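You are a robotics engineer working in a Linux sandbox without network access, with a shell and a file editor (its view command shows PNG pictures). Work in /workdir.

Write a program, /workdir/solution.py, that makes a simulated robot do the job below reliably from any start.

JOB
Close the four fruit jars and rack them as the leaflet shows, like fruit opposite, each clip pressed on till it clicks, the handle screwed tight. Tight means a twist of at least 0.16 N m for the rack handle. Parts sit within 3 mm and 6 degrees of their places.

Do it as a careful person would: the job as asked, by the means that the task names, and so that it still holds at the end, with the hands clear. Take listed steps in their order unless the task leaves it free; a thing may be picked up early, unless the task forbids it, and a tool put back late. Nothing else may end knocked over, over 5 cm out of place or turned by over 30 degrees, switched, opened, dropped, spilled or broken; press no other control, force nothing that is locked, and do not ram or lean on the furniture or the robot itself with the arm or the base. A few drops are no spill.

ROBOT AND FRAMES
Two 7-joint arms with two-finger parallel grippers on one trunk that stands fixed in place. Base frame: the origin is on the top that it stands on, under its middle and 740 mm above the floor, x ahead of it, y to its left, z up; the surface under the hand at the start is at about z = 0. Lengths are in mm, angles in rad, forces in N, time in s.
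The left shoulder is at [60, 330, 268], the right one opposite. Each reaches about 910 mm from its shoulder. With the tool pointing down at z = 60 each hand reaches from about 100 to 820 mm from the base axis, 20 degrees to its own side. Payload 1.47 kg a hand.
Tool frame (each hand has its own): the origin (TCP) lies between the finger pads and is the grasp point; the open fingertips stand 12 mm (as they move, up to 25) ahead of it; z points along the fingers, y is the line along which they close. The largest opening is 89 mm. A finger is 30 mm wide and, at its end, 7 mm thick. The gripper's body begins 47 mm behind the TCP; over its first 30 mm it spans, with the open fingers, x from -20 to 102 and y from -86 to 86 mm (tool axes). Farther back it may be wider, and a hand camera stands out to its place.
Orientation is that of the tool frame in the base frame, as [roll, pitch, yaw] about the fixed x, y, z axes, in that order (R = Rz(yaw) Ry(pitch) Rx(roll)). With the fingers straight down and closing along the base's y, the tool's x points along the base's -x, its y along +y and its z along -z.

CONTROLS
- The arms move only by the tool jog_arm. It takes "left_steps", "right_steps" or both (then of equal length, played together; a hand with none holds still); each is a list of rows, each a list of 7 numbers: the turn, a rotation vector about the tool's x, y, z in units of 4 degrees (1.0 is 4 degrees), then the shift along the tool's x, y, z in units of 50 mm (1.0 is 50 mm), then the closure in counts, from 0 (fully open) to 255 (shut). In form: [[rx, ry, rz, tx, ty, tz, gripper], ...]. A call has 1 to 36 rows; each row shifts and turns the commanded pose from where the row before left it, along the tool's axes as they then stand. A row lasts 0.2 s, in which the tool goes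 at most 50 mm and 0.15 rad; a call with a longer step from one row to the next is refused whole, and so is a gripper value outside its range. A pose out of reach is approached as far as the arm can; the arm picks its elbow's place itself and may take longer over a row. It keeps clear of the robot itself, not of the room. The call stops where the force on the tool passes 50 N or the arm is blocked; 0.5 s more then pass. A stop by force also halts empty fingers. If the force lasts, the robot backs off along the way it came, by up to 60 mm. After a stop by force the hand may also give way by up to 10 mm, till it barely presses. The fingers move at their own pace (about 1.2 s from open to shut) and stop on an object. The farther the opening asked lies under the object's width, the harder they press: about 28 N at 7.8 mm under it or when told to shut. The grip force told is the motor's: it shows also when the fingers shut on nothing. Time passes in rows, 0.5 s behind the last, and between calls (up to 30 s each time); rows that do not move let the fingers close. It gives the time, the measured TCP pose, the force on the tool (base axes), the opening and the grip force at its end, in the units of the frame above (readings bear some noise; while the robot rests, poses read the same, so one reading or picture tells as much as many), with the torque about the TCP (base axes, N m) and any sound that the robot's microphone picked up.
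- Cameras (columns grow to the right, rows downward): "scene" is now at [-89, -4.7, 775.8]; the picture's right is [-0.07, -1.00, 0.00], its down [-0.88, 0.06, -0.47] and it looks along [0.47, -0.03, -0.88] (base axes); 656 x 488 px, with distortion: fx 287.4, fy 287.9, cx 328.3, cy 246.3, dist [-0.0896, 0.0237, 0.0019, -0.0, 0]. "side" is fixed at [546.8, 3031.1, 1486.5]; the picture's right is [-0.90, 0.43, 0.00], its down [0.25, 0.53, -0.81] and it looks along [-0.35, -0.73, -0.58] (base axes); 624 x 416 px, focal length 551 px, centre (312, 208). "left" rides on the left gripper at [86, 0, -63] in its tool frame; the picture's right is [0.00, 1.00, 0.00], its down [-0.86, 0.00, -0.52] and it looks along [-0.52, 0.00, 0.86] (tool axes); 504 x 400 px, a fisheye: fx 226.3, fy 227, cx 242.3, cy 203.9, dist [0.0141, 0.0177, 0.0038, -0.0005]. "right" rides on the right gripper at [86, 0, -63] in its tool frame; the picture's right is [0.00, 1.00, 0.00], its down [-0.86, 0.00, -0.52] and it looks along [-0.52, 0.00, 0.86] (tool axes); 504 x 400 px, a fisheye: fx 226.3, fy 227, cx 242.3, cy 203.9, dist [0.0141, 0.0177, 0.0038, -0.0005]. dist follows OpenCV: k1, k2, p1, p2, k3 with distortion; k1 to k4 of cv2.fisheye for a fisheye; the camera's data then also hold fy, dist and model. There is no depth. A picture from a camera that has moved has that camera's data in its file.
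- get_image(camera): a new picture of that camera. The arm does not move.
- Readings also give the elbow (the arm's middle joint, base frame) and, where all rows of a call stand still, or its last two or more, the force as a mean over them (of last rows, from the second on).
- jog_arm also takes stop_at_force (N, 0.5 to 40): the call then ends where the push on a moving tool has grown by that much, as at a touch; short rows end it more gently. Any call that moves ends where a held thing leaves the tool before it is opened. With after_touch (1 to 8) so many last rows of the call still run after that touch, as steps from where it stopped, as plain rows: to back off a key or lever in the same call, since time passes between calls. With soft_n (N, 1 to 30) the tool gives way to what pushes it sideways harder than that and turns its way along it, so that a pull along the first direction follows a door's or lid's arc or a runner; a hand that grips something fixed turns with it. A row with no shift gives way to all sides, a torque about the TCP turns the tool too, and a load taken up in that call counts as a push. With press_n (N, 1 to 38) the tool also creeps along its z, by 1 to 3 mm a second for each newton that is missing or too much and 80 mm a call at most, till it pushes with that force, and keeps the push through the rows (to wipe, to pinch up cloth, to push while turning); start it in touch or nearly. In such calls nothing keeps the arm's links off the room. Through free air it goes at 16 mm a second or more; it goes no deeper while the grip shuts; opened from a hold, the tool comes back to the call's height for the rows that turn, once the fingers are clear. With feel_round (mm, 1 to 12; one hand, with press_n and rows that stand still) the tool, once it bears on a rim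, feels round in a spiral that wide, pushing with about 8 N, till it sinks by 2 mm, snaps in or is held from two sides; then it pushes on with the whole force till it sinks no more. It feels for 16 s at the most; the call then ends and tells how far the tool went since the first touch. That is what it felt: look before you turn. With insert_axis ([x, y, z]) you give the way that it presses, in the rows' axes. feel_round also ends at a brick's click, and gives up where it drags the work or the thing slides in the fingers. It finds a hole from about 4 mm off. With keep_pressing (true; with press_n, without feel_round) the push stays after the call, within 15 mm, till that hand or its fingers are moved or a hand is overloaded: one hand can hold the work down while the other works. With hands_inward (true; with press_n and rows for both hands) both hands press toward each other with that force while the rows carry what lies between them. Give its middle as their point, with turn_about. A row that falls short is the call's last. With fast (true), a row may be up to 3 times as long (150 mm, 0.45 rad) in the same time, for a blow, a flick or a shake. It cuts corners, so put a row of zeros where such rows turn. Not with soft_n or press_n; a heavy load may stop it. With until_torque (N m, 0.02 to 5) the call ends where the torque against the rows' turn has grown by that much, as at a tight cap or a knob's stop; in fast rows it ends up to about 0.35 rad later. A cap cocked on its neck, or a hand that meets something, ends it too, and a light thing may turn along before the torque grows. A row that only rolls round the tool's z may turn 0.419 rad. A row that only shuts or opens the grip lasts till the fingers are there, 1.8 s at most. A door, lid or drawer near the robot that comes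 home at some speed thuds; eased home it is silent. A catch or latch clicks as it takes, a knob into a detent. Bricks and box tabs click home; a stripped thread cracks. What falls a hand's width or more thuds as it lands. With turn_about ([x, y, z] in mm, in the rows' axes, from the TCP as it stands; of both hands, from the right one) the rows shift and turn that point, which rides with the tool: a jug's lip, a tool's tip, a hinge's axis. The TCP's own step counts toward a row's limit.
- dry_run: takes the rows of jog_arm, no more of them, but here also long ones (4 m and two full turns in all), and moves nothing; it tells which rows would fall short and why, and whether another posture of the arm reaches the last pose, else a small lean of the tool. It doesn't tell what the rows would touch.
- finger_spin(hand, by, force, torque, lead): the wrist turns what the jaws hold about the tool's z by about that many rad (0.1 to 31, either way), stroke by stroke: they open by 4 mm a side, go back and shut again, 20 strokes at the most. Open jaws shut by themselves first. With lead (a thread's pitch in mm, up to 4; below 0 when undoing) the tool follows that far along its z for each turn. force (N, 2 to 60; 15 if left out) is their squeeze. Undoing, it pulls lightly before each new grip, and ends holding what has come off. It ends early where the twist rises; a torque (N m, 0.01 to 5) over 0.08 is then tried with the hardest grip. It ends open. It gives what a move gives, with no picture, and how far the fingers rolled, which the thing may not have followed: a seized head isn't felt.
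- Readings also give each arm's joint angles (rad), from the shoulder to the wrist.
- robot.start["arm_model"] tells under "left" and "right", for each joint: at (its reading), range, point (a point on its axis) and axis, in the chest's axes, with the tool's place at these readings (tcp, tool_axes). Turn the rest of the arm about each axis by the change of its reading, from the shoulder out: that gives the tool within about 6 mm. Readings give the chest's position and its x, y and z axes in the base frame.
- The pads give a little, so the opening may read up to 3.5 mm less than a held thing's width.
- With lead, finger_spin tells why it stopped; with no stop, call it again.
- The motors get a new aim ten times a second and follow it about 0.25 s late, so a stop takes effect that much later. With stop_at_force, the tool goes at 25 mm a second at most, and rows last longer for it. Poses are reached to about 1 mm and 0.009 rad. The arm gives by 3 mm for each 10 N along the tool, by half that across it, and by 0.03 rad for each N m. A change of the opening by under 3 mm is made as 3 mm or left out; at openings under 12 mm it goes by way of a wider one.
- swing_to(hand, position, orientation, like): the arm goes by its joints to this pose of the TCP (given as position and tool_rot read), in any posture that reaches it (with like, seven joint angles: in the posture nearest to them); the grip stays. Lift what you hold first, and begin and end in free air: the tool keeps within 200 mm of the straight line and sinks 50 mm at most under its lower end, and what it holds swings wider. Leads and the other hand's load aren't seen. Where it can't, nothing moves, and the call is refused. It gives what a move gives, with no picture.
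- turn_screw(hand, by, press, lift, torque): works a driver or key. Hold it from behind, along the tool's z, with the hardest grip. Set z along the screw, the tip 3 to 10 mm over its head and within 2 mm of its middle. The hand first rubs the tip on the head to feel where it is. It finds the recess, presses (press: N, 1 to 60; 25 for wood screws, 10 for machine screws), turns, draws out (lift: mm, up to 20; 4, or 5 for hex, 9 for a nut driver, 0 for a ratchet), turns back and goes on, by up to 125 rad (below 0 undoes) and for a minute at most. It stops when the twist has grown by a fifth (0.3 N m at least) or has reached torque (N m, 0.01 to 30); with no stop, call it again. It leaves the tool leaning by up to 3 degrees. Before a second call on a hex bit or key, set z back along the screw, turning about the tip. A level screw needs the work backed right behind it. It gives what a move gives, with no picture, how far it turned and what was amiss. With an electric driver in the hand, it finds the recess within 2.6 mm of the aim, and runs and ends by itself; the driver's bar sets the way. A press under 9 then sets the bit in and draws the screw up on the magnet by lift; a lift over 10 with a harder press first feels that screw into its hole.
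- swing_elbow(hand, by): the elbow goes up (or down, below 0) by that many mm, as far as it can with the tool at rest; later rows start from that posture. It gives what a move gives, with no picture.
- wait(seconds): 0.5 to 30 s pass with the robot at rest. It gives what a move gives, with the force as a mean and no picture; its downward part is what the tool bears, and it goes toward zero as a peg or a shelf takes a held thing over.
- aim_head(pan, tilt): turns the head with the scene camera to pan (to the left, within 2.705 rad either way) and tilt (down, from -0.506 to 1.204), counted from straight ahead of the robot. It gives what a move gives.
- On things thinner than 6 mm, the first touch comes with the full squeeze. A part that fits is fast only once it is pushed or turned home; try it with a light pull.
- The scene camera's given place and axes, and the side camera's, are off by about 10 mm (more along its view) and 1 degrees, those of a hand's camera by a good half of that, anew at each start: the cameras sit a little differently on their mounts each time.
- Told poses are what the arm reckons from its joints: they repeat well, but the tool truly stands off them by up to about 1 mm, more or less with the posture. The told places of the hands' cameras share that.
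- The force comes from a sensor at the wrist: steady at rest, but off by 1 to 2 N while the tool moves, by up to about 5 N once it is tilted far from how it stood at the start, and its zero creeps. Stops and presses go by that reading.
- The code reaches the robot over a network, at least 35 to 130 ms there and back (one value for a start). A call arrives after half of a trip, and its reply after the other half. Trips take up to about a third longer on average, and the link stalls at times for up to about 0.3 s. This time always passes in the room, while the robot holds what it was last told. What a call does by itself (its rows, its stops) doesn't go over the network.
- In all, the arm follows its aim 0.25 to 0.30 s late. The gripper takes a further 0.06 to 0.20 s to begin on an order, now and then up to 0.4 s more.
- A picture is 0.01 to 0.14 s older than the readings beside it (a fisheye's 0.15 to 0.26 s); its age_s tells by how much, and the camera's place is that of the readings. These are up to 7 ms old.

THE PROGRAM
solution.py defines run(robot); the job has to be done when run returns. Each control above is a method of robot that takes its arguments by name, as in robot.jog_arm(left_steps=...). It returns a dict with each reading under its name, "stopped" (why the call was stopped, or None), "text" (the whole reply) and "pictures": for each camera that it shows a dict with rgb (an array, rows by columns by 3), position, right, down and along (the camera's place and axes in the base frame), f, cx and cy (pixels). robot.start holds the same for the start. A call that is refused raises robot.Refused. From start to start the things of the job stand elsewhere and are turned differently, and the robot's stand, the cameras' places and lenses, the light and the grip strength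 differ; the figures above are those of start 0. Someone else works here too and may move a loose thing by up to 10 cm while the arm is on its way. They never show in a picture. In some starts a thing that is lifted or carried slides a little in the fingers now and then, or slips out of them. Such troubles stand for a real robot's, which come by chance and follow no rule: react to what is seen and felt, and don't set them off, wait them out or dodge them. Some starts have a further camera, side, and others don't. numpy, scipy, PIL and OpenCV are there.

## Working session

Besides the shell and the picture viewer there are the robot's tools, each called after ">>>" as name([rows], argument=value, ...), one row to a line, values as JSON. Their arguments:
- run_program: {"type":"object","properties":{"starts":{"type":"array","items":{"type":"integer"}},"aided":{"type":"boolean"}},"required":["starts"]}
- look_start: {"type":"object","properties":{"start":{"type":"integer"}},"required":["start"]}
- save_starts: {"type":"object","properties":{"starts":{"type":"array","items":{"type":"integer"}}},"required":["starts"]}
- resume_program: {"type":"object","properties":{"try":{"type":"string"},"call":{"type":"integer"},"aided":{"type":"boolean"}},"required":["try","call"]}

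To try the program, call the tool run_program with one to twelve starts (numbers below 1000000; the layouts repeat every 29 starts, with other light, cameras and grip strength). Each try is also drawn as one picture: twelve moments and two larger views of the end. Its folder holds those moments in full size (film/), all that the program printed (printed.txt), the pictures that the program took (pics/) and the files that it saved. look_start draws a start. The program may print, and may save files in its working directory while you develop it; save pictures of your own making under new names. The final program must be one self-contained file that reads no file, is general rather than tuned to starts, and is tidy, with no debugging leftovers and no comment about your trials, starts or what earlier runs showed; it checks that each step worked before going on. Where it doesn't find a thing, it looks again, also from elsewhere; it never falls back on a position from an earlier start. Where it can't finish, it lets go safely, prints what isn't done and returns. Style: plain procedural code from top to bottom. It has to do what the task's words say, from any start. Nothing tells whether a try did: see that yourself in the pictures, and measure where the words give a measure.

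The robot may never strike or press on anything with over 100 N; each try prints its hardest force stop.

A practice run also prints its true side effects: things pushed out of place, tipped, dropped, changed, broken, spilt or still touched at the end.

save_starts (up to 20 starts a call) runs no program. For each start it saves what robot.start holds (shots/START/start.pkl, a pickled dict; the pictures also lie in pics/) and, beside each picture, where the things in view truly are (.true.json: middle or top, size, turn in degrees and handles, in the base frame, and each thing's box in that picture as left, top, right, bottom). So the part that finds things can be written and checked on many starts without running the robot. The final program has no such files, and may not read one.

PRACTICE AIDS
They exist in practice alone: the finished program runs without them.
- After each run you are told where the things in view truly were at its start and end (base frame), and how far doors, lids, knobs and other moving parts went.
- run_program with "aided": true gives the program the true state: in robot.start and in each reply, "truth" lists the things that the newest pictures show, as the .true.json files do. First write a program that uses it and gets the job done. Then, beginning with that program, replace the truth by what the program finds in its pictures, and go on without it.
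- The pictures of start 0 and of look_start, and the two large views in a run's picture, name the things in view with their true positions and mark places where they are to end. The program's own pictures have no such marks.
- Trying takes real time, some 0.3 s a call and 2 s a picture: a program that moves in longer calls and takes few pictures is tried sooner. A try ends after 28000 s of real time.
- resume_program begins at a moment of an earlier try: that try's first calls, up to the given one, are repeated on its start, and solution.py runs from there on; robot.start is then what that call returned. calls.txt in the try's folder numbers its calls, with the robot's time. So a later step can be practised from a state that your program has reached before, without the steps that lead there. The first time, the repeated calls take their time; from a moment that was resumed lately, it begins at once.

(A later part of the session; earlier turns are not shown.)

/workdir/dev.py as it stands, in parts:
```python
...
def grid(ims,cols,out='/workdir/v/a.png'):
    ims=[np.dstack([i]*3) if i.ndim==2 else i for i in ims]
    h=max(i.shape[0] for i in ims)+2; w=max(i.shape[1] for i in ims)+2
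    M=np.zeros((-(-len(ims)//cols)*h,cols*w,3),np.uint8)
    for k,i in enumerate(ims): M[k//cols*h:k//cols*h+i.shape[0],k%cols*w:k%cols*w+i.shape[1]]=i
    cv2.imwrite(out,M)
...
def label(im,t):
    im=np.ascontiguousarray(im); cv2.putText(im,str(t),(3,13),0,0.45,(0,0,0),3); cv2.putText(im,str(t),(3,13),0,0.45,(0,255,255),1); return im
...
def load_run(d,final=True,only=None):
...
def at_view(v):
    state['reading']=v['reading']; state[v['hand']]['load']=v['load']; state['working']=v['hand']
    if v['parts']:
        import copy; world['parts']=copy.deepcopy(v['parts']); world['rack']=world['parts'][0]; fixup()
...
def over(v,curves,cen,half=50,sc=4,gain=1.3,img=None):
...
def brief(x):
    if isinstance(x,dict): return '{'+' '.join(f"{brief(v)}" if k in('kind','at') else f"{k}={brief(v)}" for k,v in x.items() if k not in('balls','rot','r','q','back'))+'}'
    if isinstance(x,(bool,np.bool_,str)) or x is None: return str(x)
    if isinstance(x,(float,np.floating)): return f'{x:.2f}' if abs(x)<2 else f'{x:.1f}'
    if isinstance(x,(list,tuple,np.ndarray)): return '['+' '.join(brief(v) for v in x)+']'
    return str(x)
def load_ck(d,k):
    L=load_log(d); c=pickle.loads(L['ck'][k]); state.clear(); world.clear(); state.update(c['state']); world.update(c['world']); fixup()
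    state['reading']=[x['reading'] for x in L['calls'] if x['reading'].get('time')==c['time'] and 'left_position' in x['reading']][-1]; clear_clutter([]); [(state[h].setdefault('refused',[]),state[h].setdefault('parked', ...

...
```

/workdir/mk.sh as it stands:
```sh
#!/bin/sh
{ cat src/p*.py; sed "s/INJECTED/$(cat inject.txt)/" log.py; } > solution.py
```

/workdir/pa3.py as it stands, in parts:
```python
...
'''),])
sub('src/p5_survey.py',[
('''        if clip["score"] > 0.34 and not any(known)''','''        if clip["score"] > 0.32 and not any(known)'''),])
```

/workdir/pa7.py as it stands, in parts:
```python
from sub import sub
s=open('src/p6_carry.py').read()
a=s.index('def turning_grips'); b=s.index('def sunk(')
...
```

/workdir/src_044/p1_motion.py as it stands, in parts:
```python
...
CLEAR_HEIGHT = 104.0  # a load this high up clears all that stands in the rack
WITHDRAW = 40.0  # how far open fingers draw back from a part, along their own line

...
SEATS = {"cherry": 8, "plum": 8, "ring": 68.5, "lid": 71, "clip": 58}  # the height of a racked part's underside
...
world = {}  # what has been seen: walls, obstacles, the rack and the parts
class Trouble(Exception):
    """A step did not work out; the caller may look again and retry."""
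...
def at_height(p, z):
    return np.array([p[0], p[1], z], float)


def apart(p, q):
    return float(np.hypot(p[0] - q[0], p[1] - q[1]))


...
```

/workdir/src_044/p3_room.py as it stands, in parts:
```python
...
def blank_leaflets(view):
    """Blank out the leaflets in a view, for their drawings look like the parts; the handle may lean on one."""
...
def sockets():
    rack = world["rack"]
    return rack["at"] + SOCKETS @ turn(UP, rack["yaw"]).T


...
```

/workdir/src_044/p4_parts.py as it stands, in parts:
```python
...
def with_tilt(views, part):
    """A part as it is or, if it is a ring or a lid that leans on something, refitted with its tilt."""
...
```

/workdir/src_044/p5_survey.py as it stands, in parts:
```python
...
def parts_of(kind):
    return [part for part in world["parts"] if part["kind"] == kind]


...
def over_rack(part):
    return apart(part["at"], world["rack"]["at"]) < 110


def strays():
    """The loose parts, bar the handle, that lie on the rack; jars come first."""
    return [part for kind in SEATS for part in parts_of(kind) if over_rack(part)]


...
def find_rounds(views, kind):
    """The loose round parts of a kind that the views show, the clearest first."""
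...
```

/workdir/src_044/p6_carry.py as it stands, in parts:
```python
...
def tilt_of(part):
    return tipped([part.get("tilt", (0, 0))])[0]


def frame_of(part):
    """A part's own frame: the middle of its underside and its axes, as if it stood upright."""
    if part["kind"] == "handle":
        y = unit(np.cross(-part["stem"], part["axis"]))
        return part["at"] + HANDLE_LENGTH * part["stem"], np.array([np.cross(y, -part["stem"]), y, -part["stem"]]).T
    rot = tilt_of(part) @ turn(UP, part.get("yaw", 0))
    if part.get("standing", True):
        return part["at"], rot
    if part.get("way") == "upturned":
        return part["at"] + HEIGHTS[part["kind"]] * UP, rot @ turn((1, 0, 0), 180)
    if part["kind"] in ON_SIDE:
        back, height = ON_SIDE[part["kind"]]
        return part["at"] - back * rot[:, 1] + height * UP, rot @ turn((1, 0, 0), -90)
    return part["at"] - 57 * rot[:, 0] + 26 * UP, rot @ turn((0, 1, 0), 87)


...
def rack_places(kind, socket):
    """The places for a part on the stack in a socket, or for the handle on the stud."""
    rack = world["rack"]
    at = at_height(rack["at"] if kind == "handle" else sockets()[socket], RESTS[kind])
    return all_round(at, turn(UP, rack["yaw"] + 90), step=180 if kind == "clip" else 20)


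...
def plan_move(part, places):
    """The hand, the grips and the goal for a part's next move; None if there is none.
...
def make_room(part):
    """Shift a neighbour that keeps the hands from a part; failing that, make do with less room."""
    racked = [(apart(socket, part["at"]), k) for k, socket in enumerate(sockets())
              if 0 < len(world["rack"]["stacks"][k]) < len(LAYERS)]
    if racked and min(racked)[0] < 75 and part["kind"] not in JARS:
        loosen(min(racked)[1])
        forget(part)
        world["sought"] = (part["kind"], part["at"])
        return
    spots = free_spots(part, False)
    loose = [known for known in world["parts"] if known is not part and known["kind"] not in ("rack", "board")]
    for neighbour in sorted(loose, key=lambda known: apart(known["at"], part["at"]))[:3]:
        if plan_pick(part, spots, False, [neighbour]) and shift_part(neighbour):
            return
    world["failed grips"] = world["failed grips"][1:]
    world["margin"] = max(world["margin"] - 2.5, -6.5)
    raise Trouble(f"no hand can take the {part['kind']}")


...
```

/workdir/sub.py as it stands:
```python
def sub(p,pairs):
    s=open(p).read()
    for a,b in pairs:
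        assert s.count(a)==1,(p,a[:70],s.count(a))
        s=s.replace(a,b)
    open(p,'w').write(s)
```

View /workdir/v/a.png

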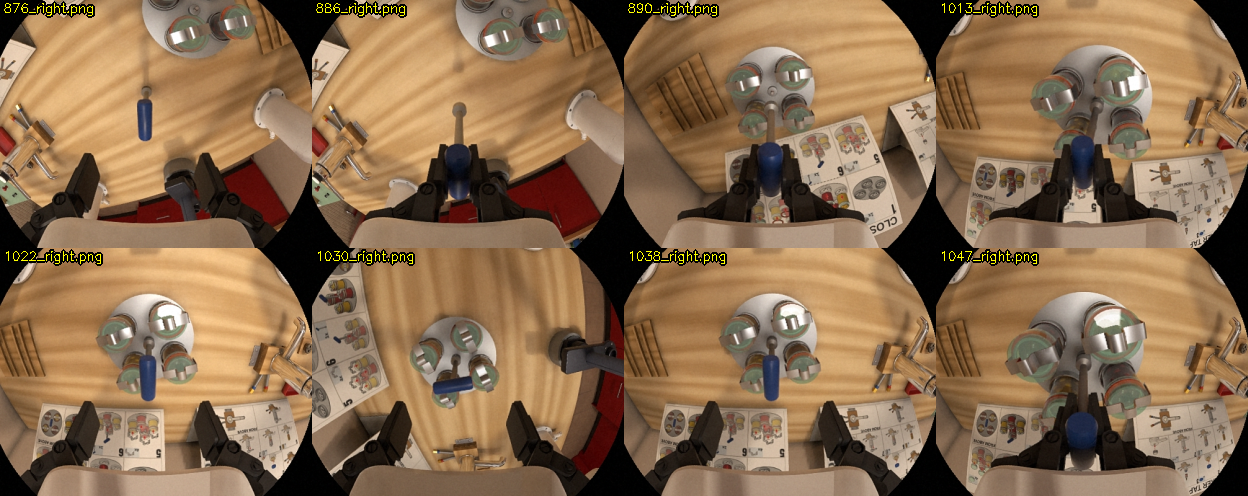

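```bash
cd /workdir; for d in runs/038_* runs/039_* runs/043_*; do echo -n "${d#runs/0}: "; grep "touch_down (\[.* 21.8\] high" $d/trace.txt | awk '{sub(/\)/,"",$(NF-1)); printf "%s ", $(NF-1)}'; echo -n "| "; done | sed 's/_start/_/g' | fold -w 200; sh mk.sh; sed -n '/^def glide/,/^def grip/p' src/p1_motion.py
```

```text
38_30: 1.3 | 38_31: 5.47 6.57 4.87 0.87 | 38_32: 1.1 | 38_33: 1.6 | 38_36: 5.19 6.09 5.49 0.79 | 38_37: | 38_44: 1.2 | 38_72: 6.0 7.2 6.7 5.9 1.2 | 38_77: -3.1 1.4 | 38_80: 1.3 | 38_82: 7.2 7.39 7.2 7
.3 7.2 7.2 1.3 | 38_84: 1.2 | 39_37: | 39_85: | 39_86: | 39_87: | 39_88: | 39_89: | 39_90: | 39_91: | 39_92: | 39_93: | 39_94: | 39_96: | 43_140: 1.2 | 43_141: 1.48 | 43_142: 1.29 | 43_143: 0.99 | 43_
144: 8.7 9.3 3.2 3.0 7.3 8.6 8.8 7.2 2.8 1.4 | 43_145: 1.1 | 43_146: 1.3 | 43_147: 1.2 | 43_148: 1.6 | 43_149: 9.6 9.94 6.86 6.76 6.86 6.86 6.86 6.76 6.86 6.86 6.86 6.66 6.86 6.66 6.66 6.56 6.16 0.86 
| 43_150: 4.69 7.09 0.99 | 43_151: 1.2 | def glide(hand, p, r=None, step=25.0, **options):
    """Move the tool on a straight line; returns the reply, whose "stopped" tells of a touch."""
    r = state[hand]["aim"][1] if r is None else r
    reply = command("jog_arm", **{f"{hand}_steps": rows_to(hand, p, r, step)}, **options)
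    short = "out of reach" in reply["text"]
    state[hand]["aim"] = pose(hand) if reply["stopped"] or short else (np.array(p, float), r)
    if short and np.linalg.norm(pose(hand)[0] - p) > 3 and not reply["stopped"]:
        raise Trouble("the arm falls short")
    return reply


def check_reach(hand, p, r):
    if "fall short" in command("dry_run", **{f"{hand}_steps": rows_to(hand, p, r, 10.0)})["text"]:
        raise Trouble("the arm would fall short")


def settle(hand, p, r, point=0 * UP):
    """Go with care to a nearby pose, exact at a point of the tool; tells whether the way there was free."""
    if glide(hand, p, r, step=8.0, stop_at_force=8)["stopped"]:
        return False
    for _ in range(2):
        error = p - pose(hand)[0] + (r - pose(hand)[1]) @ point
        if np.linalg.norm(error) > 0.4:
            glide(hand, state[hand]["aim"][0] + error)
    return True


def shift(hand, way, **options):
    return glide(hand, state[hand]["aim"][0] + way, **options)


def feel(hand, way, force):
    """Move slowly, stopping at a touch of about that force; tells whether there was one."""
    return bool(shift(hand, way, step=2.0, stop_at_force=force)["stopped"])


def line_of(q0, q1):
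    return np.linspace(q0, q1, int(np.abs(q1 - q0).max() / 0.07) + 3)


def free_legs(hand, legs, floors, wanted):
    """Which straight legs in joint space keep the wanted distance; near tight ends less is asked."""
    if not legs:
        return np.zeros(0, bool)
    lines = [line_of(a, b) for a, b in legs]
    q = np.concatenate(lines)
    for end, gaps in floors:
        wanted = np.minimum(wanted, gaps - 2 + 25 * np.abs(q - end)[:, :6].max(1, keepdims=True))
    bad = (travel_gaps(hand, q) < wanted).any(1)
    return np.array([not part.any() for part in np.split(bad, np.cumsum([len(line) for line in lines])[:-1])])


def waypoints(hand, starts, ends, spread, random):
    """Postures scattered about and above the lines from some of the starts to some of the ends."""
    first, last = (random.choice(postures, 60) for postures in (starts, ends))
    share = random.uniform(0, 1, (60, 7))
    share[:30] = share[:30, :1].round()
    via = first + share * (last - first)
    p, r, _, _ = forward(hand, via)
    p += random.normal(0, 150 * spread, p.shape) + UP * random.uniform(np.where(p[:, 2:] > 400, -150, 20), 200)
    load = state[hand]["load"]
    if load and load["level"]:
        r = np.array([turn(UP, bearing(x)) @ load["rot"].T for x in r @ load["rot"][:, 0]])
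    via[:, 2] += random.normal(0, spread, 60)
    via, good = inverse(hand, p, r, via, 15)
    return via[good & (via[:, 1] > -1.1)]


def find_route(hand, goal):
    """Postures that lead to the goal: straight, else along two trees of paths grown from either end."""
    start, random = joints(hand), np.random.default_rng(0)
    floors = list(zip((start, goal), travel_gaps(hand, np.array([start, goal]))))
    if free_legs(hand, [(start, goal)], floors, 22.0)[0]:
        return [goal]
    trees = [[[start]], [[goal]]]
    tips = lambda paths: np.array([path[-1] for path in paths])
    for spread, wanted in ((0.15, 22), (0.4, 22), (0.8, 22), (0.4, 15), (0.6, 15), (0.3, 9), (0.6, 9), (0.8, 9)):
        via = waypoints(hand, *map(tips, trees), spread, random)
        via = via[travel_gaps(hand, via).min(1) > wanted] if len(via) else via
        for paths in trees:
            grown = [paths[k] + [v] for v in via for k in np.argsort(np.abs(tips(paths) - v).sum(1))[:2]]
            free = free_legs(hand, [path[-2:] for path in grown], floors, wanted)
            paths += list({path[-1].tobytes(): path for path, ok in zip(grown, free) if ok}.values())
        routes = sorted(((a, b) for a in trees[0] for b in trees[1]), key=lambda pair: (
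            2 * np.abs(pair[0][-1] - pair[1][-1]).sum() + np.abs(np.diff(pair[0] + pair[1][::-1], axis=0)).sum()))[:60]
        for (a, b), free in zip(routes, free_legs(hand, [(a[-1], b[-1]) for a, b in routes], floors, wanted)):
            if free:
                return (a + b[::-1][np.array_equal(a[-1], b[-1]):])[1:]
    raise Trouble("no clear way for the arm")


def travel(hand, goal, p, r):
    """Swing the arm through free air into the posture goal, which holds the tool at (p, r)."""
    stops = [joints(hand)]
    for q in find_route(hand, goal):
        line = line_of(stops[-1], q)
        places, turns, points, _ = forward(hand, line)
        paces = [np.linalg.norm(np.diff(track, axis=0), axis=1).sum() / most for track, most in (
            (places, 190), (points[:, 5], 150), (turns[:, :, 2], 0.55), (line[:, :6], 0.9), (line[:, 6:], 1.6))]
        stops += list(np.linspace(stops[-1], q, int(max(paces)) + 2)[1:])
    places, turns, _, _ = forward(hand, np.array(stops))
    places[-1], turns[-1] = p, r
    for q, place, rot in list(zip(stops, places, turns))[1:]:
        try:
            reply = command("swing_to", hand=hand, position=place.tolist(), like=q.tolist(),
                            orientation=Rotation.from_matrix(rot).as_euler("xyz").tolist())
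        except Trouble:
            state[hand]["refused"] = state[hand]["refused"][-7:] + [q]
            raise
        state[hand]["aim"] = pose(hand) if reply["stopped"] else (place, rot)
        if reply["stopped"]:
            raise Trouble(reply["stopped"])


def rank_poses(hand, options, skip=(), extra=0, most=40):
    """Sort out the options that the arm can take up; the best come first.

    An option holds the working pose "p", "r", the way "back" from it to where the hand hovers,
    the fingers' "opening" and a "cost". Those returned also hold the hovering posture "q", and
    a cost raised by tight gaps and awkward postures.
    """
    if not options:
        return []
    p, r, back, opening = (np.array([o[key] for o in options]) for key in ("p", "r", "back", "opening"))
    away, gap = -WITHDRAW * r[:, :, 2], np.zeros(len(options))
    for width in set(opening):
        same = opening == width
        gap[same] = np.min([hand_gap((p + way)[same], r[same], width, skip)
                            for way in (0 * back, 0.15 * back, 0.5 * back, back, away)], 0)
    cost = np.array([o["cost"] for o in options]) + 12 / (np.maximum(gap, 0) + 2)
    order = [i for i in np.argsort(cost) if gap[i] >= world["margin"] + extra]
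    ranked = []
    for first in range(0, min(len(order), 6 * most), most):
        chosen = np.array(order[first:first + most])
        low, index = postures(hand, p[chosen], r[chosen])
        if not len(low):
            continue
        index = chosen[index]
        high, good = inverse(hand, p[index] + back[index], r[index], low, 12)
        drawn, clear = inverse(hand, p[index] + away[index], r[index], low, 8)
        room = np.min([arm_gap(hand, q) for q in (low, high, drawn)], 0)
        total = (cost[index] + np.maximum(awkwardness(hand, low), awkwardness(hand, high))
                 + 10 / (np.maximum(room, 0) + 5) + 0.06 * np.abs(high - joints(hand)).sum(1))
        good &= clear & (room > 0) & (np.abs(high - low).max(1) < 1.0)
        ranked += [{**options[index[k]], "q": high[k], "cost": total[k], "number": index[k], "skip": skip}
                   for k in np.flatnonzero(good)]
        if len({o["number"] for o in ranked}) >= 6:
            break
    return sorted(ranked, key=lambda o: o["cost"])


def hover_at(hand, ranked, what):
    """Travel to the hovering pose of the first option that works, and return that option."""
    reason = "out of reach"
    for option in ranked[:6]:
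        try:
            travel(hand, option["q"], option["p"] + option["back"], option["r"])
            return option
        except Trouble as trouble:
            reason = str(trouble)
    raise Trouble(f"can't get to {what}: {reason}")
```

>>> run_program(starts=[154,158,152], aided=true)

```text
start 154: the program ran to its end; ended at 1276 s after 888 calls; force stops 0; side effects: none; picture: runs/045_start154/film.png
truly, at the start (base frame, mm): preserving rack middle [365.0, -202.0, 15.0], turned -98.0 degrees; cherry jar middle [157.0, -164.0, 35.0], turned 143.0 degrees; rubber ring middle [259.0, -380.0, 18.0], turned -90.0 degrees; glass lid middle [254.0, 156.0, 7.0], turned -15.0 degrees; yellow plum jar middle [200.0, -49.0, 35.0], turned 11.0 degrees; rubber ring middle [259.0, -470.0, 18.0], turned -90.0 degrees; glass lid middle [291.0, 8.0, 7.0], turned 176.0 degrees; cherry jar middle [142.0, 63.0, 35.0], turned -114.0 degrees; rubber ring middle [349.0, -380.0, 18.0], turned -90.0 degrees; glass lid middle [433.0, -20.0, 7.0], turned -82.0 degrees; yellow plum jar middle [398.0, 171.0, 35.0], turned -117.0 degrees; rubber ring middle [349.0, -470.0, 18.0], turned -90.0 degrees; glass lid middle [371.0, 83.0, 7.0], turned -93.0 degrees; spring clip middle [447.0, -373.0, 21.0], turned 7.0 degrees; spring clip middle [247.0, -604.0, 8.0], turned 19.0 degrees; spring clip middle [532.0, -461.0, 8.0], turned -101.0 degrees
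truly, at the end (base frame, mm): preserving rack middle [365.0, -202.0, 15.0], turned -99.0 degrees; cherry jar middle [315.0, -238.0, 43.0], turned 165.0 degrees; rubber ring middle [328.0, -151.0, 70.0], turned -65.0 degrees; glass lid middle [416.0, -165.0, 78.0], turned -53.0 degrees; yellow plum jar middle [403.0, -252.0, 43.0], turned -47.0 degrees; rubber ring middle [402.0, -252.0, 70.0], turned -47.0 degrees; glass lid middle [315.0, -239.0, 78.0], turned 158.0 degrees; cherry jar middle [416.0, -165.0, 43.0], turned 148.0 degrees; rubber ring middle [416.0, -165.0, 70.0], turned -45.0 degrees; glass lid middle [403.0, -253.0, 78.0], turned -120.0 degrees; yellow plum jar middle [328.0, -152.0, 43.0], turned -48.0 degrees; rubber ring middle [315.0, -238.0, 70.0], turned -29.0 degrees; glass lid middle [329.0, -151.0, 78.0], turned -152.0 degrees; spring clip middle [416.0, -165.0, 79.0], turned 81.0 degrees; spring clip middle [403.0, -252.0, 79.0], turned 81.0 degrees; spring clip middle [328.0, -152.0, 79.0], turned 81.0 degrees
Starting a step over: the handle isn't where it was.

start 158: the program ran to its end; ended at 1293 s after 901 calls; force stops 0; side effects: none; picture: runs/045_start158/film.png
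truly, at the start (base frame, mm): preserving rack middle [355.0, -59.0, 15.0], turned -87.0 degrees; cherry jar middle [156.0, 63.0, 35.0], turned -114.0 degrees; rubber ring middle [259.0, -230.0, 18.0], turned -90.0 degrees; glass lid middle [268.0, 252.0, 7.0], turned -33.0 degrees; yellow plum jar middle [171.0, -69.0, 35.0], turned -115.0 degrees; rubber ring middle [259.0, -320.0, 18.0], turned -90.0 degrees; glass lid middle [152.0, 220.0, 7.0], turned -81.0 degrees; cherry jar middle [259.0, 144.0, 35.0], turned 70.0 degrees; rubber ring middle [349.0, -230.0, 18.0], turned -90.0 degrees; glass lid middle [373.0, 132.0, 7.0], turned -102.0 degrees; yellow plum jar middle [355.0, 227.0, 35.0], turned -88.0 degrees; rubber ring middle [349.0, -320.0, 18.0], turned -90.0 degrees; glass lid middle [439.0, 224.0, 7.0], turned -104.0 degrees; spring clip middle [445.0, -195.0, 21.0], turned 0.0 degrees; spring clip middle [331.0, -435.0, 8.0], turned -143.0 degrees; spring clip middle [471.0, -288.0, 8.0], turned -1.0 degrees
truly, at the end (base frame, mm): preserving rack middle [356.0, -59.0, 15.0], turned -87.0 degrees; cherry jar middle [314.0, -104.0, 43.0], turned -62.0 degrees; rubber ring middle [312.0, -16.0, 70.0], turned -39.0 degrees; glass lid middle [396.0, -13.0, 78.0], turned -20.0 degrees; yellow plum jar middle [403.0, -101.0, 43.0], turned -162.0 degrees; rubber ring middle [315.0, -103.0, 70.0], turned -79.0 degrees; glass lid middle [315.0, -103.0, 78.0], turned -128.0 degrees; cherry jar middle [397.0, -13.0, 43.0], turned 65.0 degrees; rubber ring middle [396.0, -13.0, 70.0], turned -57.0 degrees; glass lid middle [403.0, -102.0, 78.0], turned -108.0 degrees; yellow plum jar middle [311.0, -17.0, 43.0], turned -117.0 degrees; rubber ring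 middle [403.0, -101.0, 70.0], turned -77.0 degrees; glass lid middle [312.0, -16.0, 78.0], turned -151.0 degrees; spring clip middle [397.0, -13.0, 79.0], turned 93.0 degrees; spring clip middle [403.0, -101.0, 79.0], turned -87.0 degrees; spring clip middle [311.0, -17.0, 79.0], turned 93.0 degrees
Starting a step over: no hand can take the handle.
Starting a step over: the handle isn't where it was.
Starting a step over: the handle has slipped out of the fingers.

start 152: the program ran to its end; ended at 2839 s after 1969 calls; force stops 0; side effects: none; picture: runs/045_start152/film.png
truly, at the start (base frame, mm): preserving rack middle [185.0, -46.0, 15.0], turned 10.0 degrees; cherry jar middle [184.0, 233.0, 35.0], turned -120.0 degrees; rubber ring middle [259.0, -230.0, 18.0], turned -90.0 degrees; glass lid middle [314.0, 137.0, 7.0], turned 176.0 degrees; yellow plum jar middle [311.0, 248.0, 35.0], turned 44.0 degrees; rubber ring middle [259.0, -320.0, 18.0], turned -90.0 degrees; glass lid middle [519.0, 203.0, 7.0], turned -178.0 degrees; cherry jar middle [351.0, 14.0, 35.0], turned 171.0 degrees; rubber ring middle [349.0, -230.0, 18.0], turned -90.0 degrees; glass lid middle [417.0, 106.0, 7.0], turned -165.0 degrees; yellow plum jar middle [216.0, 355.0, 35.0], turned -14.0 degrees; rubber ring middle [349.0, -320.0, 18.0], turned -90.0 degrees; glass lid middle [407.0, 209.0, 7.0], turned -112.0 degrees; spring clip middle [302.0, -434.0, 8.0], turned -150.0 degrees; spring clip middle [564.0, -363.0, 8.0], turned -90.0 degrees; spring clip middle [414.0, -448.0, 8.0], turned 54.0 degrees
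truly, at the end (base frame, mm): preserving rack middle [185.0, -46.0, 15.0], turned 10.0 degrees; cherry jar middle [220.0, 3.0, 43.0], turned -100.0 degrees; rubber ring middle [220.0, 4.0, 70.0], turned -31.0 degrees; glass lid middle [314.0, 137.0, 7.0], turned 176.0 degrees; yellow plum jar middle [236.0, -82.0, 43.0], turned -24.0 degrees; rubber ring middle [134.0, -12.0, 70.0], turned -92.0 degrees; glass lid middle [519.0, 203.0, 7.0], turned -178.0 degrees; cherry jar middle [149.0, -98.0, 43.0], turned -170.0 degrees; rubber ring middle [290.0, -111.0, 12.0], turned -110.0 degrees; glass lid middle [417.0, 106.0, 7.0], turned -165.0 degrees; yellow plum jar middle [134.0, -12.0, 43.0], turned 44.0 degrees; rubber ring middle [150.0, -98.0, 70.0], turned -127.0 degrees; glass lid middle [407.0, 209.0, 7.0], turned -112.0 degrees; spring clip middle [302.0, -434.0, 8.0], turned -150.0 degrees; spring clip middle [564.0, -363.0, 8.0], turned -90.0 degrees; spring clip middle [414.0, -448.0, 8.0], turned 54.0 degrees
Starting a step over: the ring has slipped out of the fingers.
Starting a step over: the ring isn't between the fingers.
Starting a step over: the rack has to be cleared first.
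Starting a step over: the plum has slipped out of the fingers.
Starting a step over: the rack has to be cleared first.
Starting a step over: the rack has to be cleared first.
Starting a step over: the plum isn't where it was.
Starting a step over: the rack has to be cleared first.
Starting a step over: the plum isn't where it was.
Starting a step over: the rack has to be cleared first.
Starting a step over: the plum isn't where it was.
Starting a step over: the rack has to be cleared first.
Starting a step over: the rack has to be cleared first.
Starting a step over: the plum has slipped out of the fingers.
Starting a step over: the rack has to be cleared first.
Starting a step over: the rack has to be cleared first.
Starting a step over: the plum isn't where it was.
Starting a step over: the rack has to be cleared first.
Starting a step over: the plum isn't where it was.
Starting a step over: the rack has to be cleared first.
Starting a step over: the plum isn't where it was.
Starting a step over: the rack has to be cleared first.
Starting a step over: the plum isn't where it was.
Starting a step over: the rack has to be cleared first.
Not done: 1 of the rings not in place.
Not done: 4 of the lids not in place.
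Not done: 4 of the clips not in place.
Not done: the handle not screwed tight.
```

```bash
cd /workdir; awk '/RETRY the ring has slipped/{f=1} f' runs/045_start152/trace.txt | grep -v "^   ~\|touch_down\|lies_on\|see_rack" | cut -c1-190 | head -42
```

```text
335 RETRY the ring has slipped out of the fingers
352 v43 search_near ([312.6 -164.0 113.4] [{ring [347.9 -320.1 11.7] tilt: [0.0 0.0] s0.68} {ring [257.9 -319.7 14.7] tilt: [0.0 0.0] s0.67} {ring [257.5 -229.9 14.6] tilt: [0.0 0.0] s0.66} 
381 v44 inspect (3 [plum]) [0.7s]
== ck7 381.4 advance [1, 1, 1, 1]
381 v44 plan_pick (ring False None) [0.3s]
381 v44 plan_pick (ring True (right {size: 10.4 opening: 22 cost: 3.26} tilt 0)) [0.4s]
386 v45 see_again ({ring [257.5 -229.9 14.6] tilt: [0.0 0.0] s0.66} -> {ring [259.7 -230.2 14.5] tilt: [0.0 0.0] s0.67}) [0.1s]
399 v45 pick ({ring size: 10.4 opening: 22 [0.0 -23.2 24.5]} 10.5) [0.3s]
== ck8 413.6 advance [2, 1, 1, 1]
414 v47 plan_pick (ring False None) [0.3s]
414 v47 plan_pick (ring True (left {size: 10.4 opening: 22 cost: 1.64} tilt 0)) [0.5s]
437 v48 see_again ({ring [257.9 -319.7 14.7] tilt: [0.0 0.0] s0.67} -> {ring [258.3 -319.5 13.5] tilt: [0.0 0.0] s0.71}) [0.1s]
449 v48 pick ({ring size: 10.4 opening: 22 [0.0 23.2 24.5]} 10.9) [0.6s]
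== ck9 464.7 advance [2, 2, 1, 1]
465 v50 plan_pick (ring False None) [0.3s]
465 v50 plan_pick (ring True (left {size: 10.4 opening: 22 cost: 1.56} tilt 0)) [0.4s]
472 v51 see_again ({ring [347.9 -320.1 11.7] tilt: [0.0 0.0] s0.68} -> {ring [349.5 -321.0 15.7] tilt: [0.0 0.0] s0.66}) [0.1s]
483 pick TROUBLE the ring isn't between the fingers
483 RETRY the ring isn't between the fingers
516 v54 search_near ([349.5 -321.0 15.7] [{ring [289.6 -110.5 9.5] tilt: [19.2 -9.8] s0.74} {ring [351.9 -312.2 16.0] tilt: [0.0 0.0] s0.71}]) [2.8s]
516 v54 plan_pick (ring False None) [0.3s]
516 v54 plan_pick (ring True (left {size: 10.4 opening: 22 cost: 1.64} tilt 0)) [0.8s]
538 v55 see_again ({ring [351.9 -312.2 16.0] tilt: [0.0 0.0] s0.71} -> {ring [350.9 -311.6 13.3] tilt: [0.0 0.0] s0.74}) [0.1s]
550 v55 pick ({ring size: 10.4 opening: 22 [0.0 23.2 24.5]} 10.5) [0.4s]
== ck10 564.0 advance [2, 2, 2, 1]
564 v57 plan_pick (ring False None) [0.3s]
564 v57 make_room {ring [289.6 -110.5 9.5] tilt: [19.2 -9.8] s0.74} [0.0s]
604 v65 take_stock [{rack [183.6 -46.9 0.0] yaw: 10.36} {board [302.7 -271.7 0.0] yaw: 0.07} {clip [299.7 -427.8 0.0] yaw: 32.11 way: lying s0.51} {clip [558.8 -364.1 0.0] yaw: 86.83 way: ly
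604 RETRY the rack has to be cleared first
604 v65 plan_pick (plum False (right {size: 56.8 opening: 76 cost: 2.6} tilt 0)) [0.7s]
617 v66 see_again ({plum [234.5 -83.3 8.5] tilt: [0.0 0.0] s0.6} -> {plum [238.7 -81.7 8.5] tilt: [0.0 0.0] s0.26}) [0.0s]
628 v66 pick ({plum size: 56.8 opening: 76 [0.3 -0.7 55.6]} 56.9) [0.2s]
== ck11 644.7 advance [2, 2, 2, 0]
660 v69 search_near ([289.6 -110.5 9.5] [{ring [287.7 -109.4 6.5] tilt: [0.0 0.0] s0.42}]) [0.9s]
== ck12 659.6 advance [2, 2, 2, 0]
660 v69 plan_pick (plum True (right {size: 56.8 opening: 76 cost: 1.55} tilt 0)) [0.7s]
664 v70 see_again ({plum [380.5 -20.4 0.0] yaw: 0.0} -> {plum [378.0 -19.3 0.0] yaw: 0.0 s0.72}) [0.0s]
676 pick TROUBLE the plum has slipped out of the fingers
676 RETRY the plum has slipped out of the fingers
694 v73 search_near ([378.3 -19.4 69.1] [{plum [375.5 -22.4 0.0] tilt: [0.0 0.0] s0.64}]) [1.5s]
694 v73 plan_pick (plum True (right {size: 56.8 opening: 76 cost: 1.49} tilt 0)) [0.8s]
698 v74 see_again ({plum [375.5 -22.4 0.0] tilt: [0.0 0.0] s0.64} -> {plum [376.1 -21.1 0.0] tilt: [0.0 0.0] s0.66}) [0.0s]
```

```bash
cd /workdir && cat > t78.py <<'EOF'
exec(open('dev.py').read())
V=load_run('045_start152',True,lambda n,e:n in(40,41,42,67,68))
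for g in (V[:3],V[3:]):
    at_view(g[-1]); print([v['n'] for v in g],[(t['centre'],t['tilt']) for t in g[-1]['truth'] if t['name']=='rubber ring' and t['centre'][2]<15])
    g=[blank_leaflets(v) for v in g]
    for p in find_rounds(g,'ring'): print('  ',brief(p),brief(with_tilt(g,p)))
grid([label(over(v,[],(290,-111,12),half=60,sc=2.0,gain=1.1),v['n']) for v in V],5)
EOF
python t78.py
```

```text
[40, 41, 42] [([289.0, -111.0, 12.0], 22)]
   {ring [259.5 -230.5 15.0] tilt=[0.00 0.00] score=0.70} {ring [259.7 -230.3 16.0] tilt=[0.00 0.00] score=0.70}
   {ring [349.4 -319.4 15.9] tilt=[0.00 0.00] score=0.65} {ring [349.4 -319.4 16.0] tilt=[0.00 0.00] score=0.65}
   {ring [259.6 -319.5 15.7] tilt=[0.00 0.00] score=0.63} {ring [259.6 -319.2 16.0] tilt=[0.00 0.00] score=0.63}
   {ring [289.1 -110.1 9.0] tilt=[0.00 0.00] score=0.53} {ring [289.6 -110.5 9.5] tilt=[19.2 -9.8] score=0.74}
[67, 68] [([289.0, -111.0, 12.0], 22)]
   {ring [290.5 -109.1 6.2] tilt=[0.00 0.00] score=0.59} {ring [290.1 -110.3 9.3] tilt=[19.4 -8.1] score=0.81}
```

View /workdir/v/a.png

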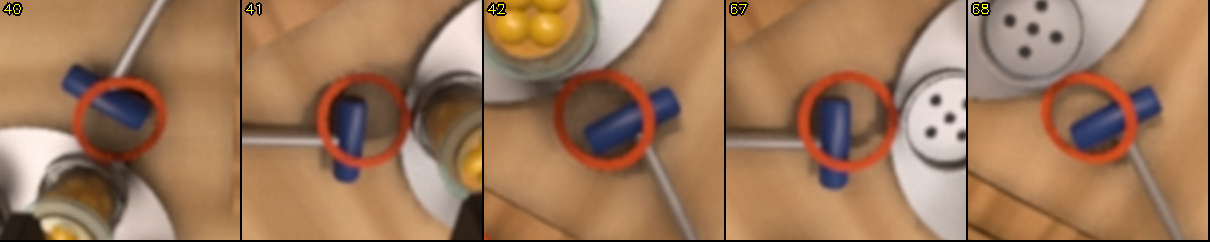

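```bash
cd /workdir && cat > pa9.py <<'EOF'
from sub import sub
sub('src/p6_carry.py',[
('''        rot = tilt_of(part)
        options = [{**o, "p": at + rot @ (o["p"] - at), "r": rot @ o["r"], "back": rot @ o["back"]} for o in options]
''','''        rot = tilt_of(part)
        plumb = [{**o, "p": o["p"] + (rot - np.eye(3)) @ at_height(o["p"] - at, 0), "cost": 1}
                 for o in options if part["kind"] == "ring" and o["final"]]
        options = plumb + [{**o, "p": at + rot @ (o["p"] - at), "r": rot @ o["r"], "back": rot @ o["back"]}
                           for o in options]
'''),
('''        world["sought"] = (part["kind"], part["at"])
        return
''','''        world["sought"] = (part["kind"], part["at"])
        raise Trouble(f"a jar has to make way for the {part['kind']}")
'''),
])
sub('src/p5_survey.py',[
('''    """The loose parts, bar the handle, that lie on the rack; jars come first."""
    return [part for kind in SEATS for part in parts_of(kind) if over_rack(part)]
''','''    """The loose parts, bar the handle, that lie on the rack or close by a socket; jars come first."""
    return [part for kind in SEATS for part in parts_of(kind)
            if over_rack(part) or any(apart(part["at"], socket) < BY_SOCKET for socket in sockets())]
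'''),])
sub('src/p6_carry.py',[('min(racked)[0] < 75 and','min(racked)[0] < BY_SOCKET and')])
sub('src/p1_motion.py',[('''WITHDRAW = 40.0''','''BY_SOCKET = 75.0  # a racked jar may be in the way of taking a part that is this near
WITHDRAW = 40.0'''),])
EOF
python pa9.py; cat > t79.py <<'EOF'
exec(open('dev.py').read())
load_ck('045_start152',10); r=parts_of('ring')[0]; print(brief(r),brief(parts_of('handle')))
pl=plan_move(r,rack_places('ring',3)); print(pl and (pl[0],brief(pl[1][0])))
EOF
python t79.py; awk '/plan_pick \(handle/{f=1} f' runs/045_start158/trace.txt | grep -v "^   ~\|touch_down\|lies_on\|see_rack\|spin" | cut -c1-170 | head -24; grep -o "{handle[^}]*}" runs/045_start158/trace.txt | head -1; ls runs/044_start158/pics | grep png | sort -n | tail -32 | tr '\n' ' '
```

```text
{ring [289.6 -110.5 9.5] tilt=[19.2 -9.8] score=0.74 just found=False} [{handle [301.1 -103.1 12.1] axis=[0.52 0.86 0.00] stem=[0.86 -0.51 -0.00] standing=False score=0.61}]
None
920 v76 plan_pick (handle True None) [0.2s]
920 v76 plan_pick (handle False None) [0.2s]
920 make_room TROUBLE no hand can take the handle
920 RETRY no hand can take the handle
920 v76 plan_pick (handle True (right {size: 10 opening: 22 cost: 13.41} tilt 17)) [0.5s]
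938 v77 see_again ({handle [292.6 -427.1 9.0] s0.72} -> None) [0.0s]
938 pick TROUBLE the handle isn't where it was
938 RETRY the handle isn't where it was
955 v80 search_near ([292.6 -427.1 9.0] [{handle [288.6 -425.9 10.4] s0.85}]) [1.7s]
955 v80 plan_pick (handle True (right {size: 10 opening: 22 cost: 12.38} tilt 18)) [1.1s]
962 v81 see_again ({handle [288.6 -425.9 10.4] s0.85} -> {handle [288.6 -425.9 10.4] s0.85}) [0.0s]
975 v81 pick ({handle size: 10 opening: 22 [-34.1 -0.7 32.0]} 9.9) [0.2s]
978 RETRY the handle has slipped out of the fingers
995 v84 search_near ([307.6 -347.7 144.0] [{handle [344.1 -480.2 12.2] s0.65}]) [1.2s]
995 v84 plan_pick (handle True None) [1.1s]
995 v84 plan_pick (handle False (right {size: 10 opening: 22 cost: 5.01} tilt 23)) [1.4s]
1001 v85 see_again ({handle [344.1 -480.2 12.2] s0.65} -> {handle [344.1 -480.2 12.2] s0.65}) [0.0s]
1016 v85 pick ({handle size: 10 opening: 22 [84.8 0.2 -10.4]} 9.9) [0.2s]
1039 v85 plan_pick (handle True (right {size: 10 opening: 22 cost: 2.18} tilt 30)) [0.6s]
1046 v86 see_again ({handle [329.0 104.9 10.0] yaw: -106.48} -> {handle [329.0 104.9 10.0] yaw: -106.48}) [0.0s]
1060 v86 pick ({handle size: 10 opening: 22 [79.1 -0.8 69.4]} 9.9) [0.4s]
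1080 v86 plan_pick (handle True (right {size: 18.4 opening: 44 cost: 1.21} tilt 0)) [0.2s]
1087 v87 see_again ({handle [219.4 159.9 134.6] yaw: 90.02} -> {handle [219.3 160.3 134.6] yaw: 90.02}) [0.0s]
1100 v87 pick ({handle size: 18.4 opening: 44 [0.1 -0.6 139.0]} 18.3) [0.5s]
{handle [292.6 -427.1 9.0] s0.72}
744_left.png 766_right.png 771_right.png 775_right.png 790_left.png 819_left.png 829_left.png 901_right.png 905_right.png 908_right.png 913_right.png 918_right.png 932_right.png 935_right.png 941_right.png 945_right.png 958_right.png 961_right.png 966_right.png 970_right.png 983_right.png 987_right.png 992_right.png 996_right.png 1008_right.png 1011_right.png 1016_right.png 1020_right.png 1035_right.png 1038_right.png 1043_right.png 1047_right.png 
```

```bash
cd /workdir/runs/044_start158/pics; python ../../../mont.py /workdir/v/a.png 0.82 3 901_right.png 908_right.png 918_right.png 935_right.png 970_right.png 1020_right.png; cd /workdir; sed -n '/^def hand_balls/,/^def bench_gap/p' src/p1_motion.py
```

```text
def hand_balls(width):
    """The gripper and its camera as balls (x, y, z, radius) in the tool frame."""
    tip, y = tip_reach(width), width / 2
    balls = [(0, 0, -150, 42), (0, 0, -112, 40), (86, 0, -72, 22), (48, 0, -92, 16), (0, 0, -67, 21),
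             (-45, 0, -112, 18)]
    for s in (-1, 1):
        balls += [(x, s * (y + 3.5), tip - back, 4) for x in (-11, 0, 11) for back in (4, 13)]
        balls += [(x, s * (y + 6), tip - 28, 7) for x in (-8, 8)]
        balls += [(0, s * (y + 10), tip - 46, 15), (0, s * (44 + y / 2), -62, 20), (0, s * 30, -80, 26)]
    return np.array(balls, float)


def place_balls(balls, p, r):
    centres = p[:, None] + np.einsum("nij,kj->nki", r, balls[:, :3])
    return centres, balls[:, 3]


def arm_balls(hand, q):
    """The arm's links as balls, from the shoulder to the wrist, and the tool poses."""
    p, r, points, axes = forward(hand, q)
    side = state[hand]["arm"]["side"]
    shoulder, elbow, wrist, flange = points[:, 1], points[:, 3], points[:, 5], points[:, 6]
    upper, fore, z = axes[:, 2] * side, axes[:, 4] * side, r[:, :, 2]
    a2, a4, a6 = axes[:, 1] * side, axes[:, 3] * side, axes[:, 5] * side
    root = wrist - 342.5 * fore
    balls = [(shoulder, 56), (shoulder + 85 * a2, 56), (shoulder + 85 * a2 + 80 * upper, 56),
             (shoulder + 25 * a2 + 135 * upper, 56), (shoulder + 190 * upper, 50),
             (shoulder + 250 * upper, 54), (elbow, 56), (elbow - 85 * a4, 56),
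             (root + 70 * fore - 75 * a4, 56), (root + 120 * fore - 10 * a4, 54), (root + 180 * fore, 46),
             (root + 235 * fore, 44), (root + 285 * fore - 60 * a6, 34), (wrist - 60 * a6, 42), (wrist, 48),
             (flange - 125 * z, 40), (flange - 90 * z, 47), (flange - 45 * z, 44)]
    return np.stack([c for c, _ in balls], 1), np.array([size for _, size in balls], float), p, r


def gap_to_room(centres, radii, skip=()):
    """Per row, the least gap from the balls to the walls, the leaflets, the clutter and the parts."""
    parts = [part for part in world["parts"] if not any(part is skipped for skipped in skip)]
    cells = (centres - (CLUTTER_AREA[0][0], CLUTTER_AREA[1][0], 0)) / CELL
    gap = ndimage.map_coordinates(world["clutter"], cells.transpose(2, 0, 1), order=1, mode="nearest")
    for planes in world["solids"] + [planes for part in parts for planes in solids_of(part)]:
        gap = np.minimum(gap, (centres @ planes[:, :3].T - planes[:, 3]).max(-1))
    for posts in [FIXED_POSTS[:2], FIXED_POSTS[2:4], FIXED_POSTS[4:]] + [np.array(posts_of(part)) for part in parts]:
        extent = np.ptp(posts[:, :2], axis=0).max() + posts[:, 2].max()
        near = ((np.abs(centres[..., :2] - posts[0, :2]).max(-1) < extent + radii + 40)
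                & (centres[..., 2] < posts[:, 3].max() + radii + 40))
        points = centres[near][:, None]
        side = np.hypot(points[..., 0] - posts[:, 0], points[..., 1] - posts[:, 1]) - posts[:, 2]
        above = points[..., 2] - posts[:, 3]
        outside = np.hypot(np.maximum(side, 0), np.maximum(above, 0))
        gap[near] = np.minimum(gap[near], (outside + np.minimum(np.maximum(side, above), 0)).min(1))
    return np.minimum((gap - radii).min(1), 40)


def gap_between(centres, radii, others, other_radii):
    distance = np.linalg.norm(centres[:, :, None] - others[..., None, :, :], axis=-1)
    return (distance - radii[:, None] - other_radii).min((1, 2))


def bench_gap(p, r, width):
```

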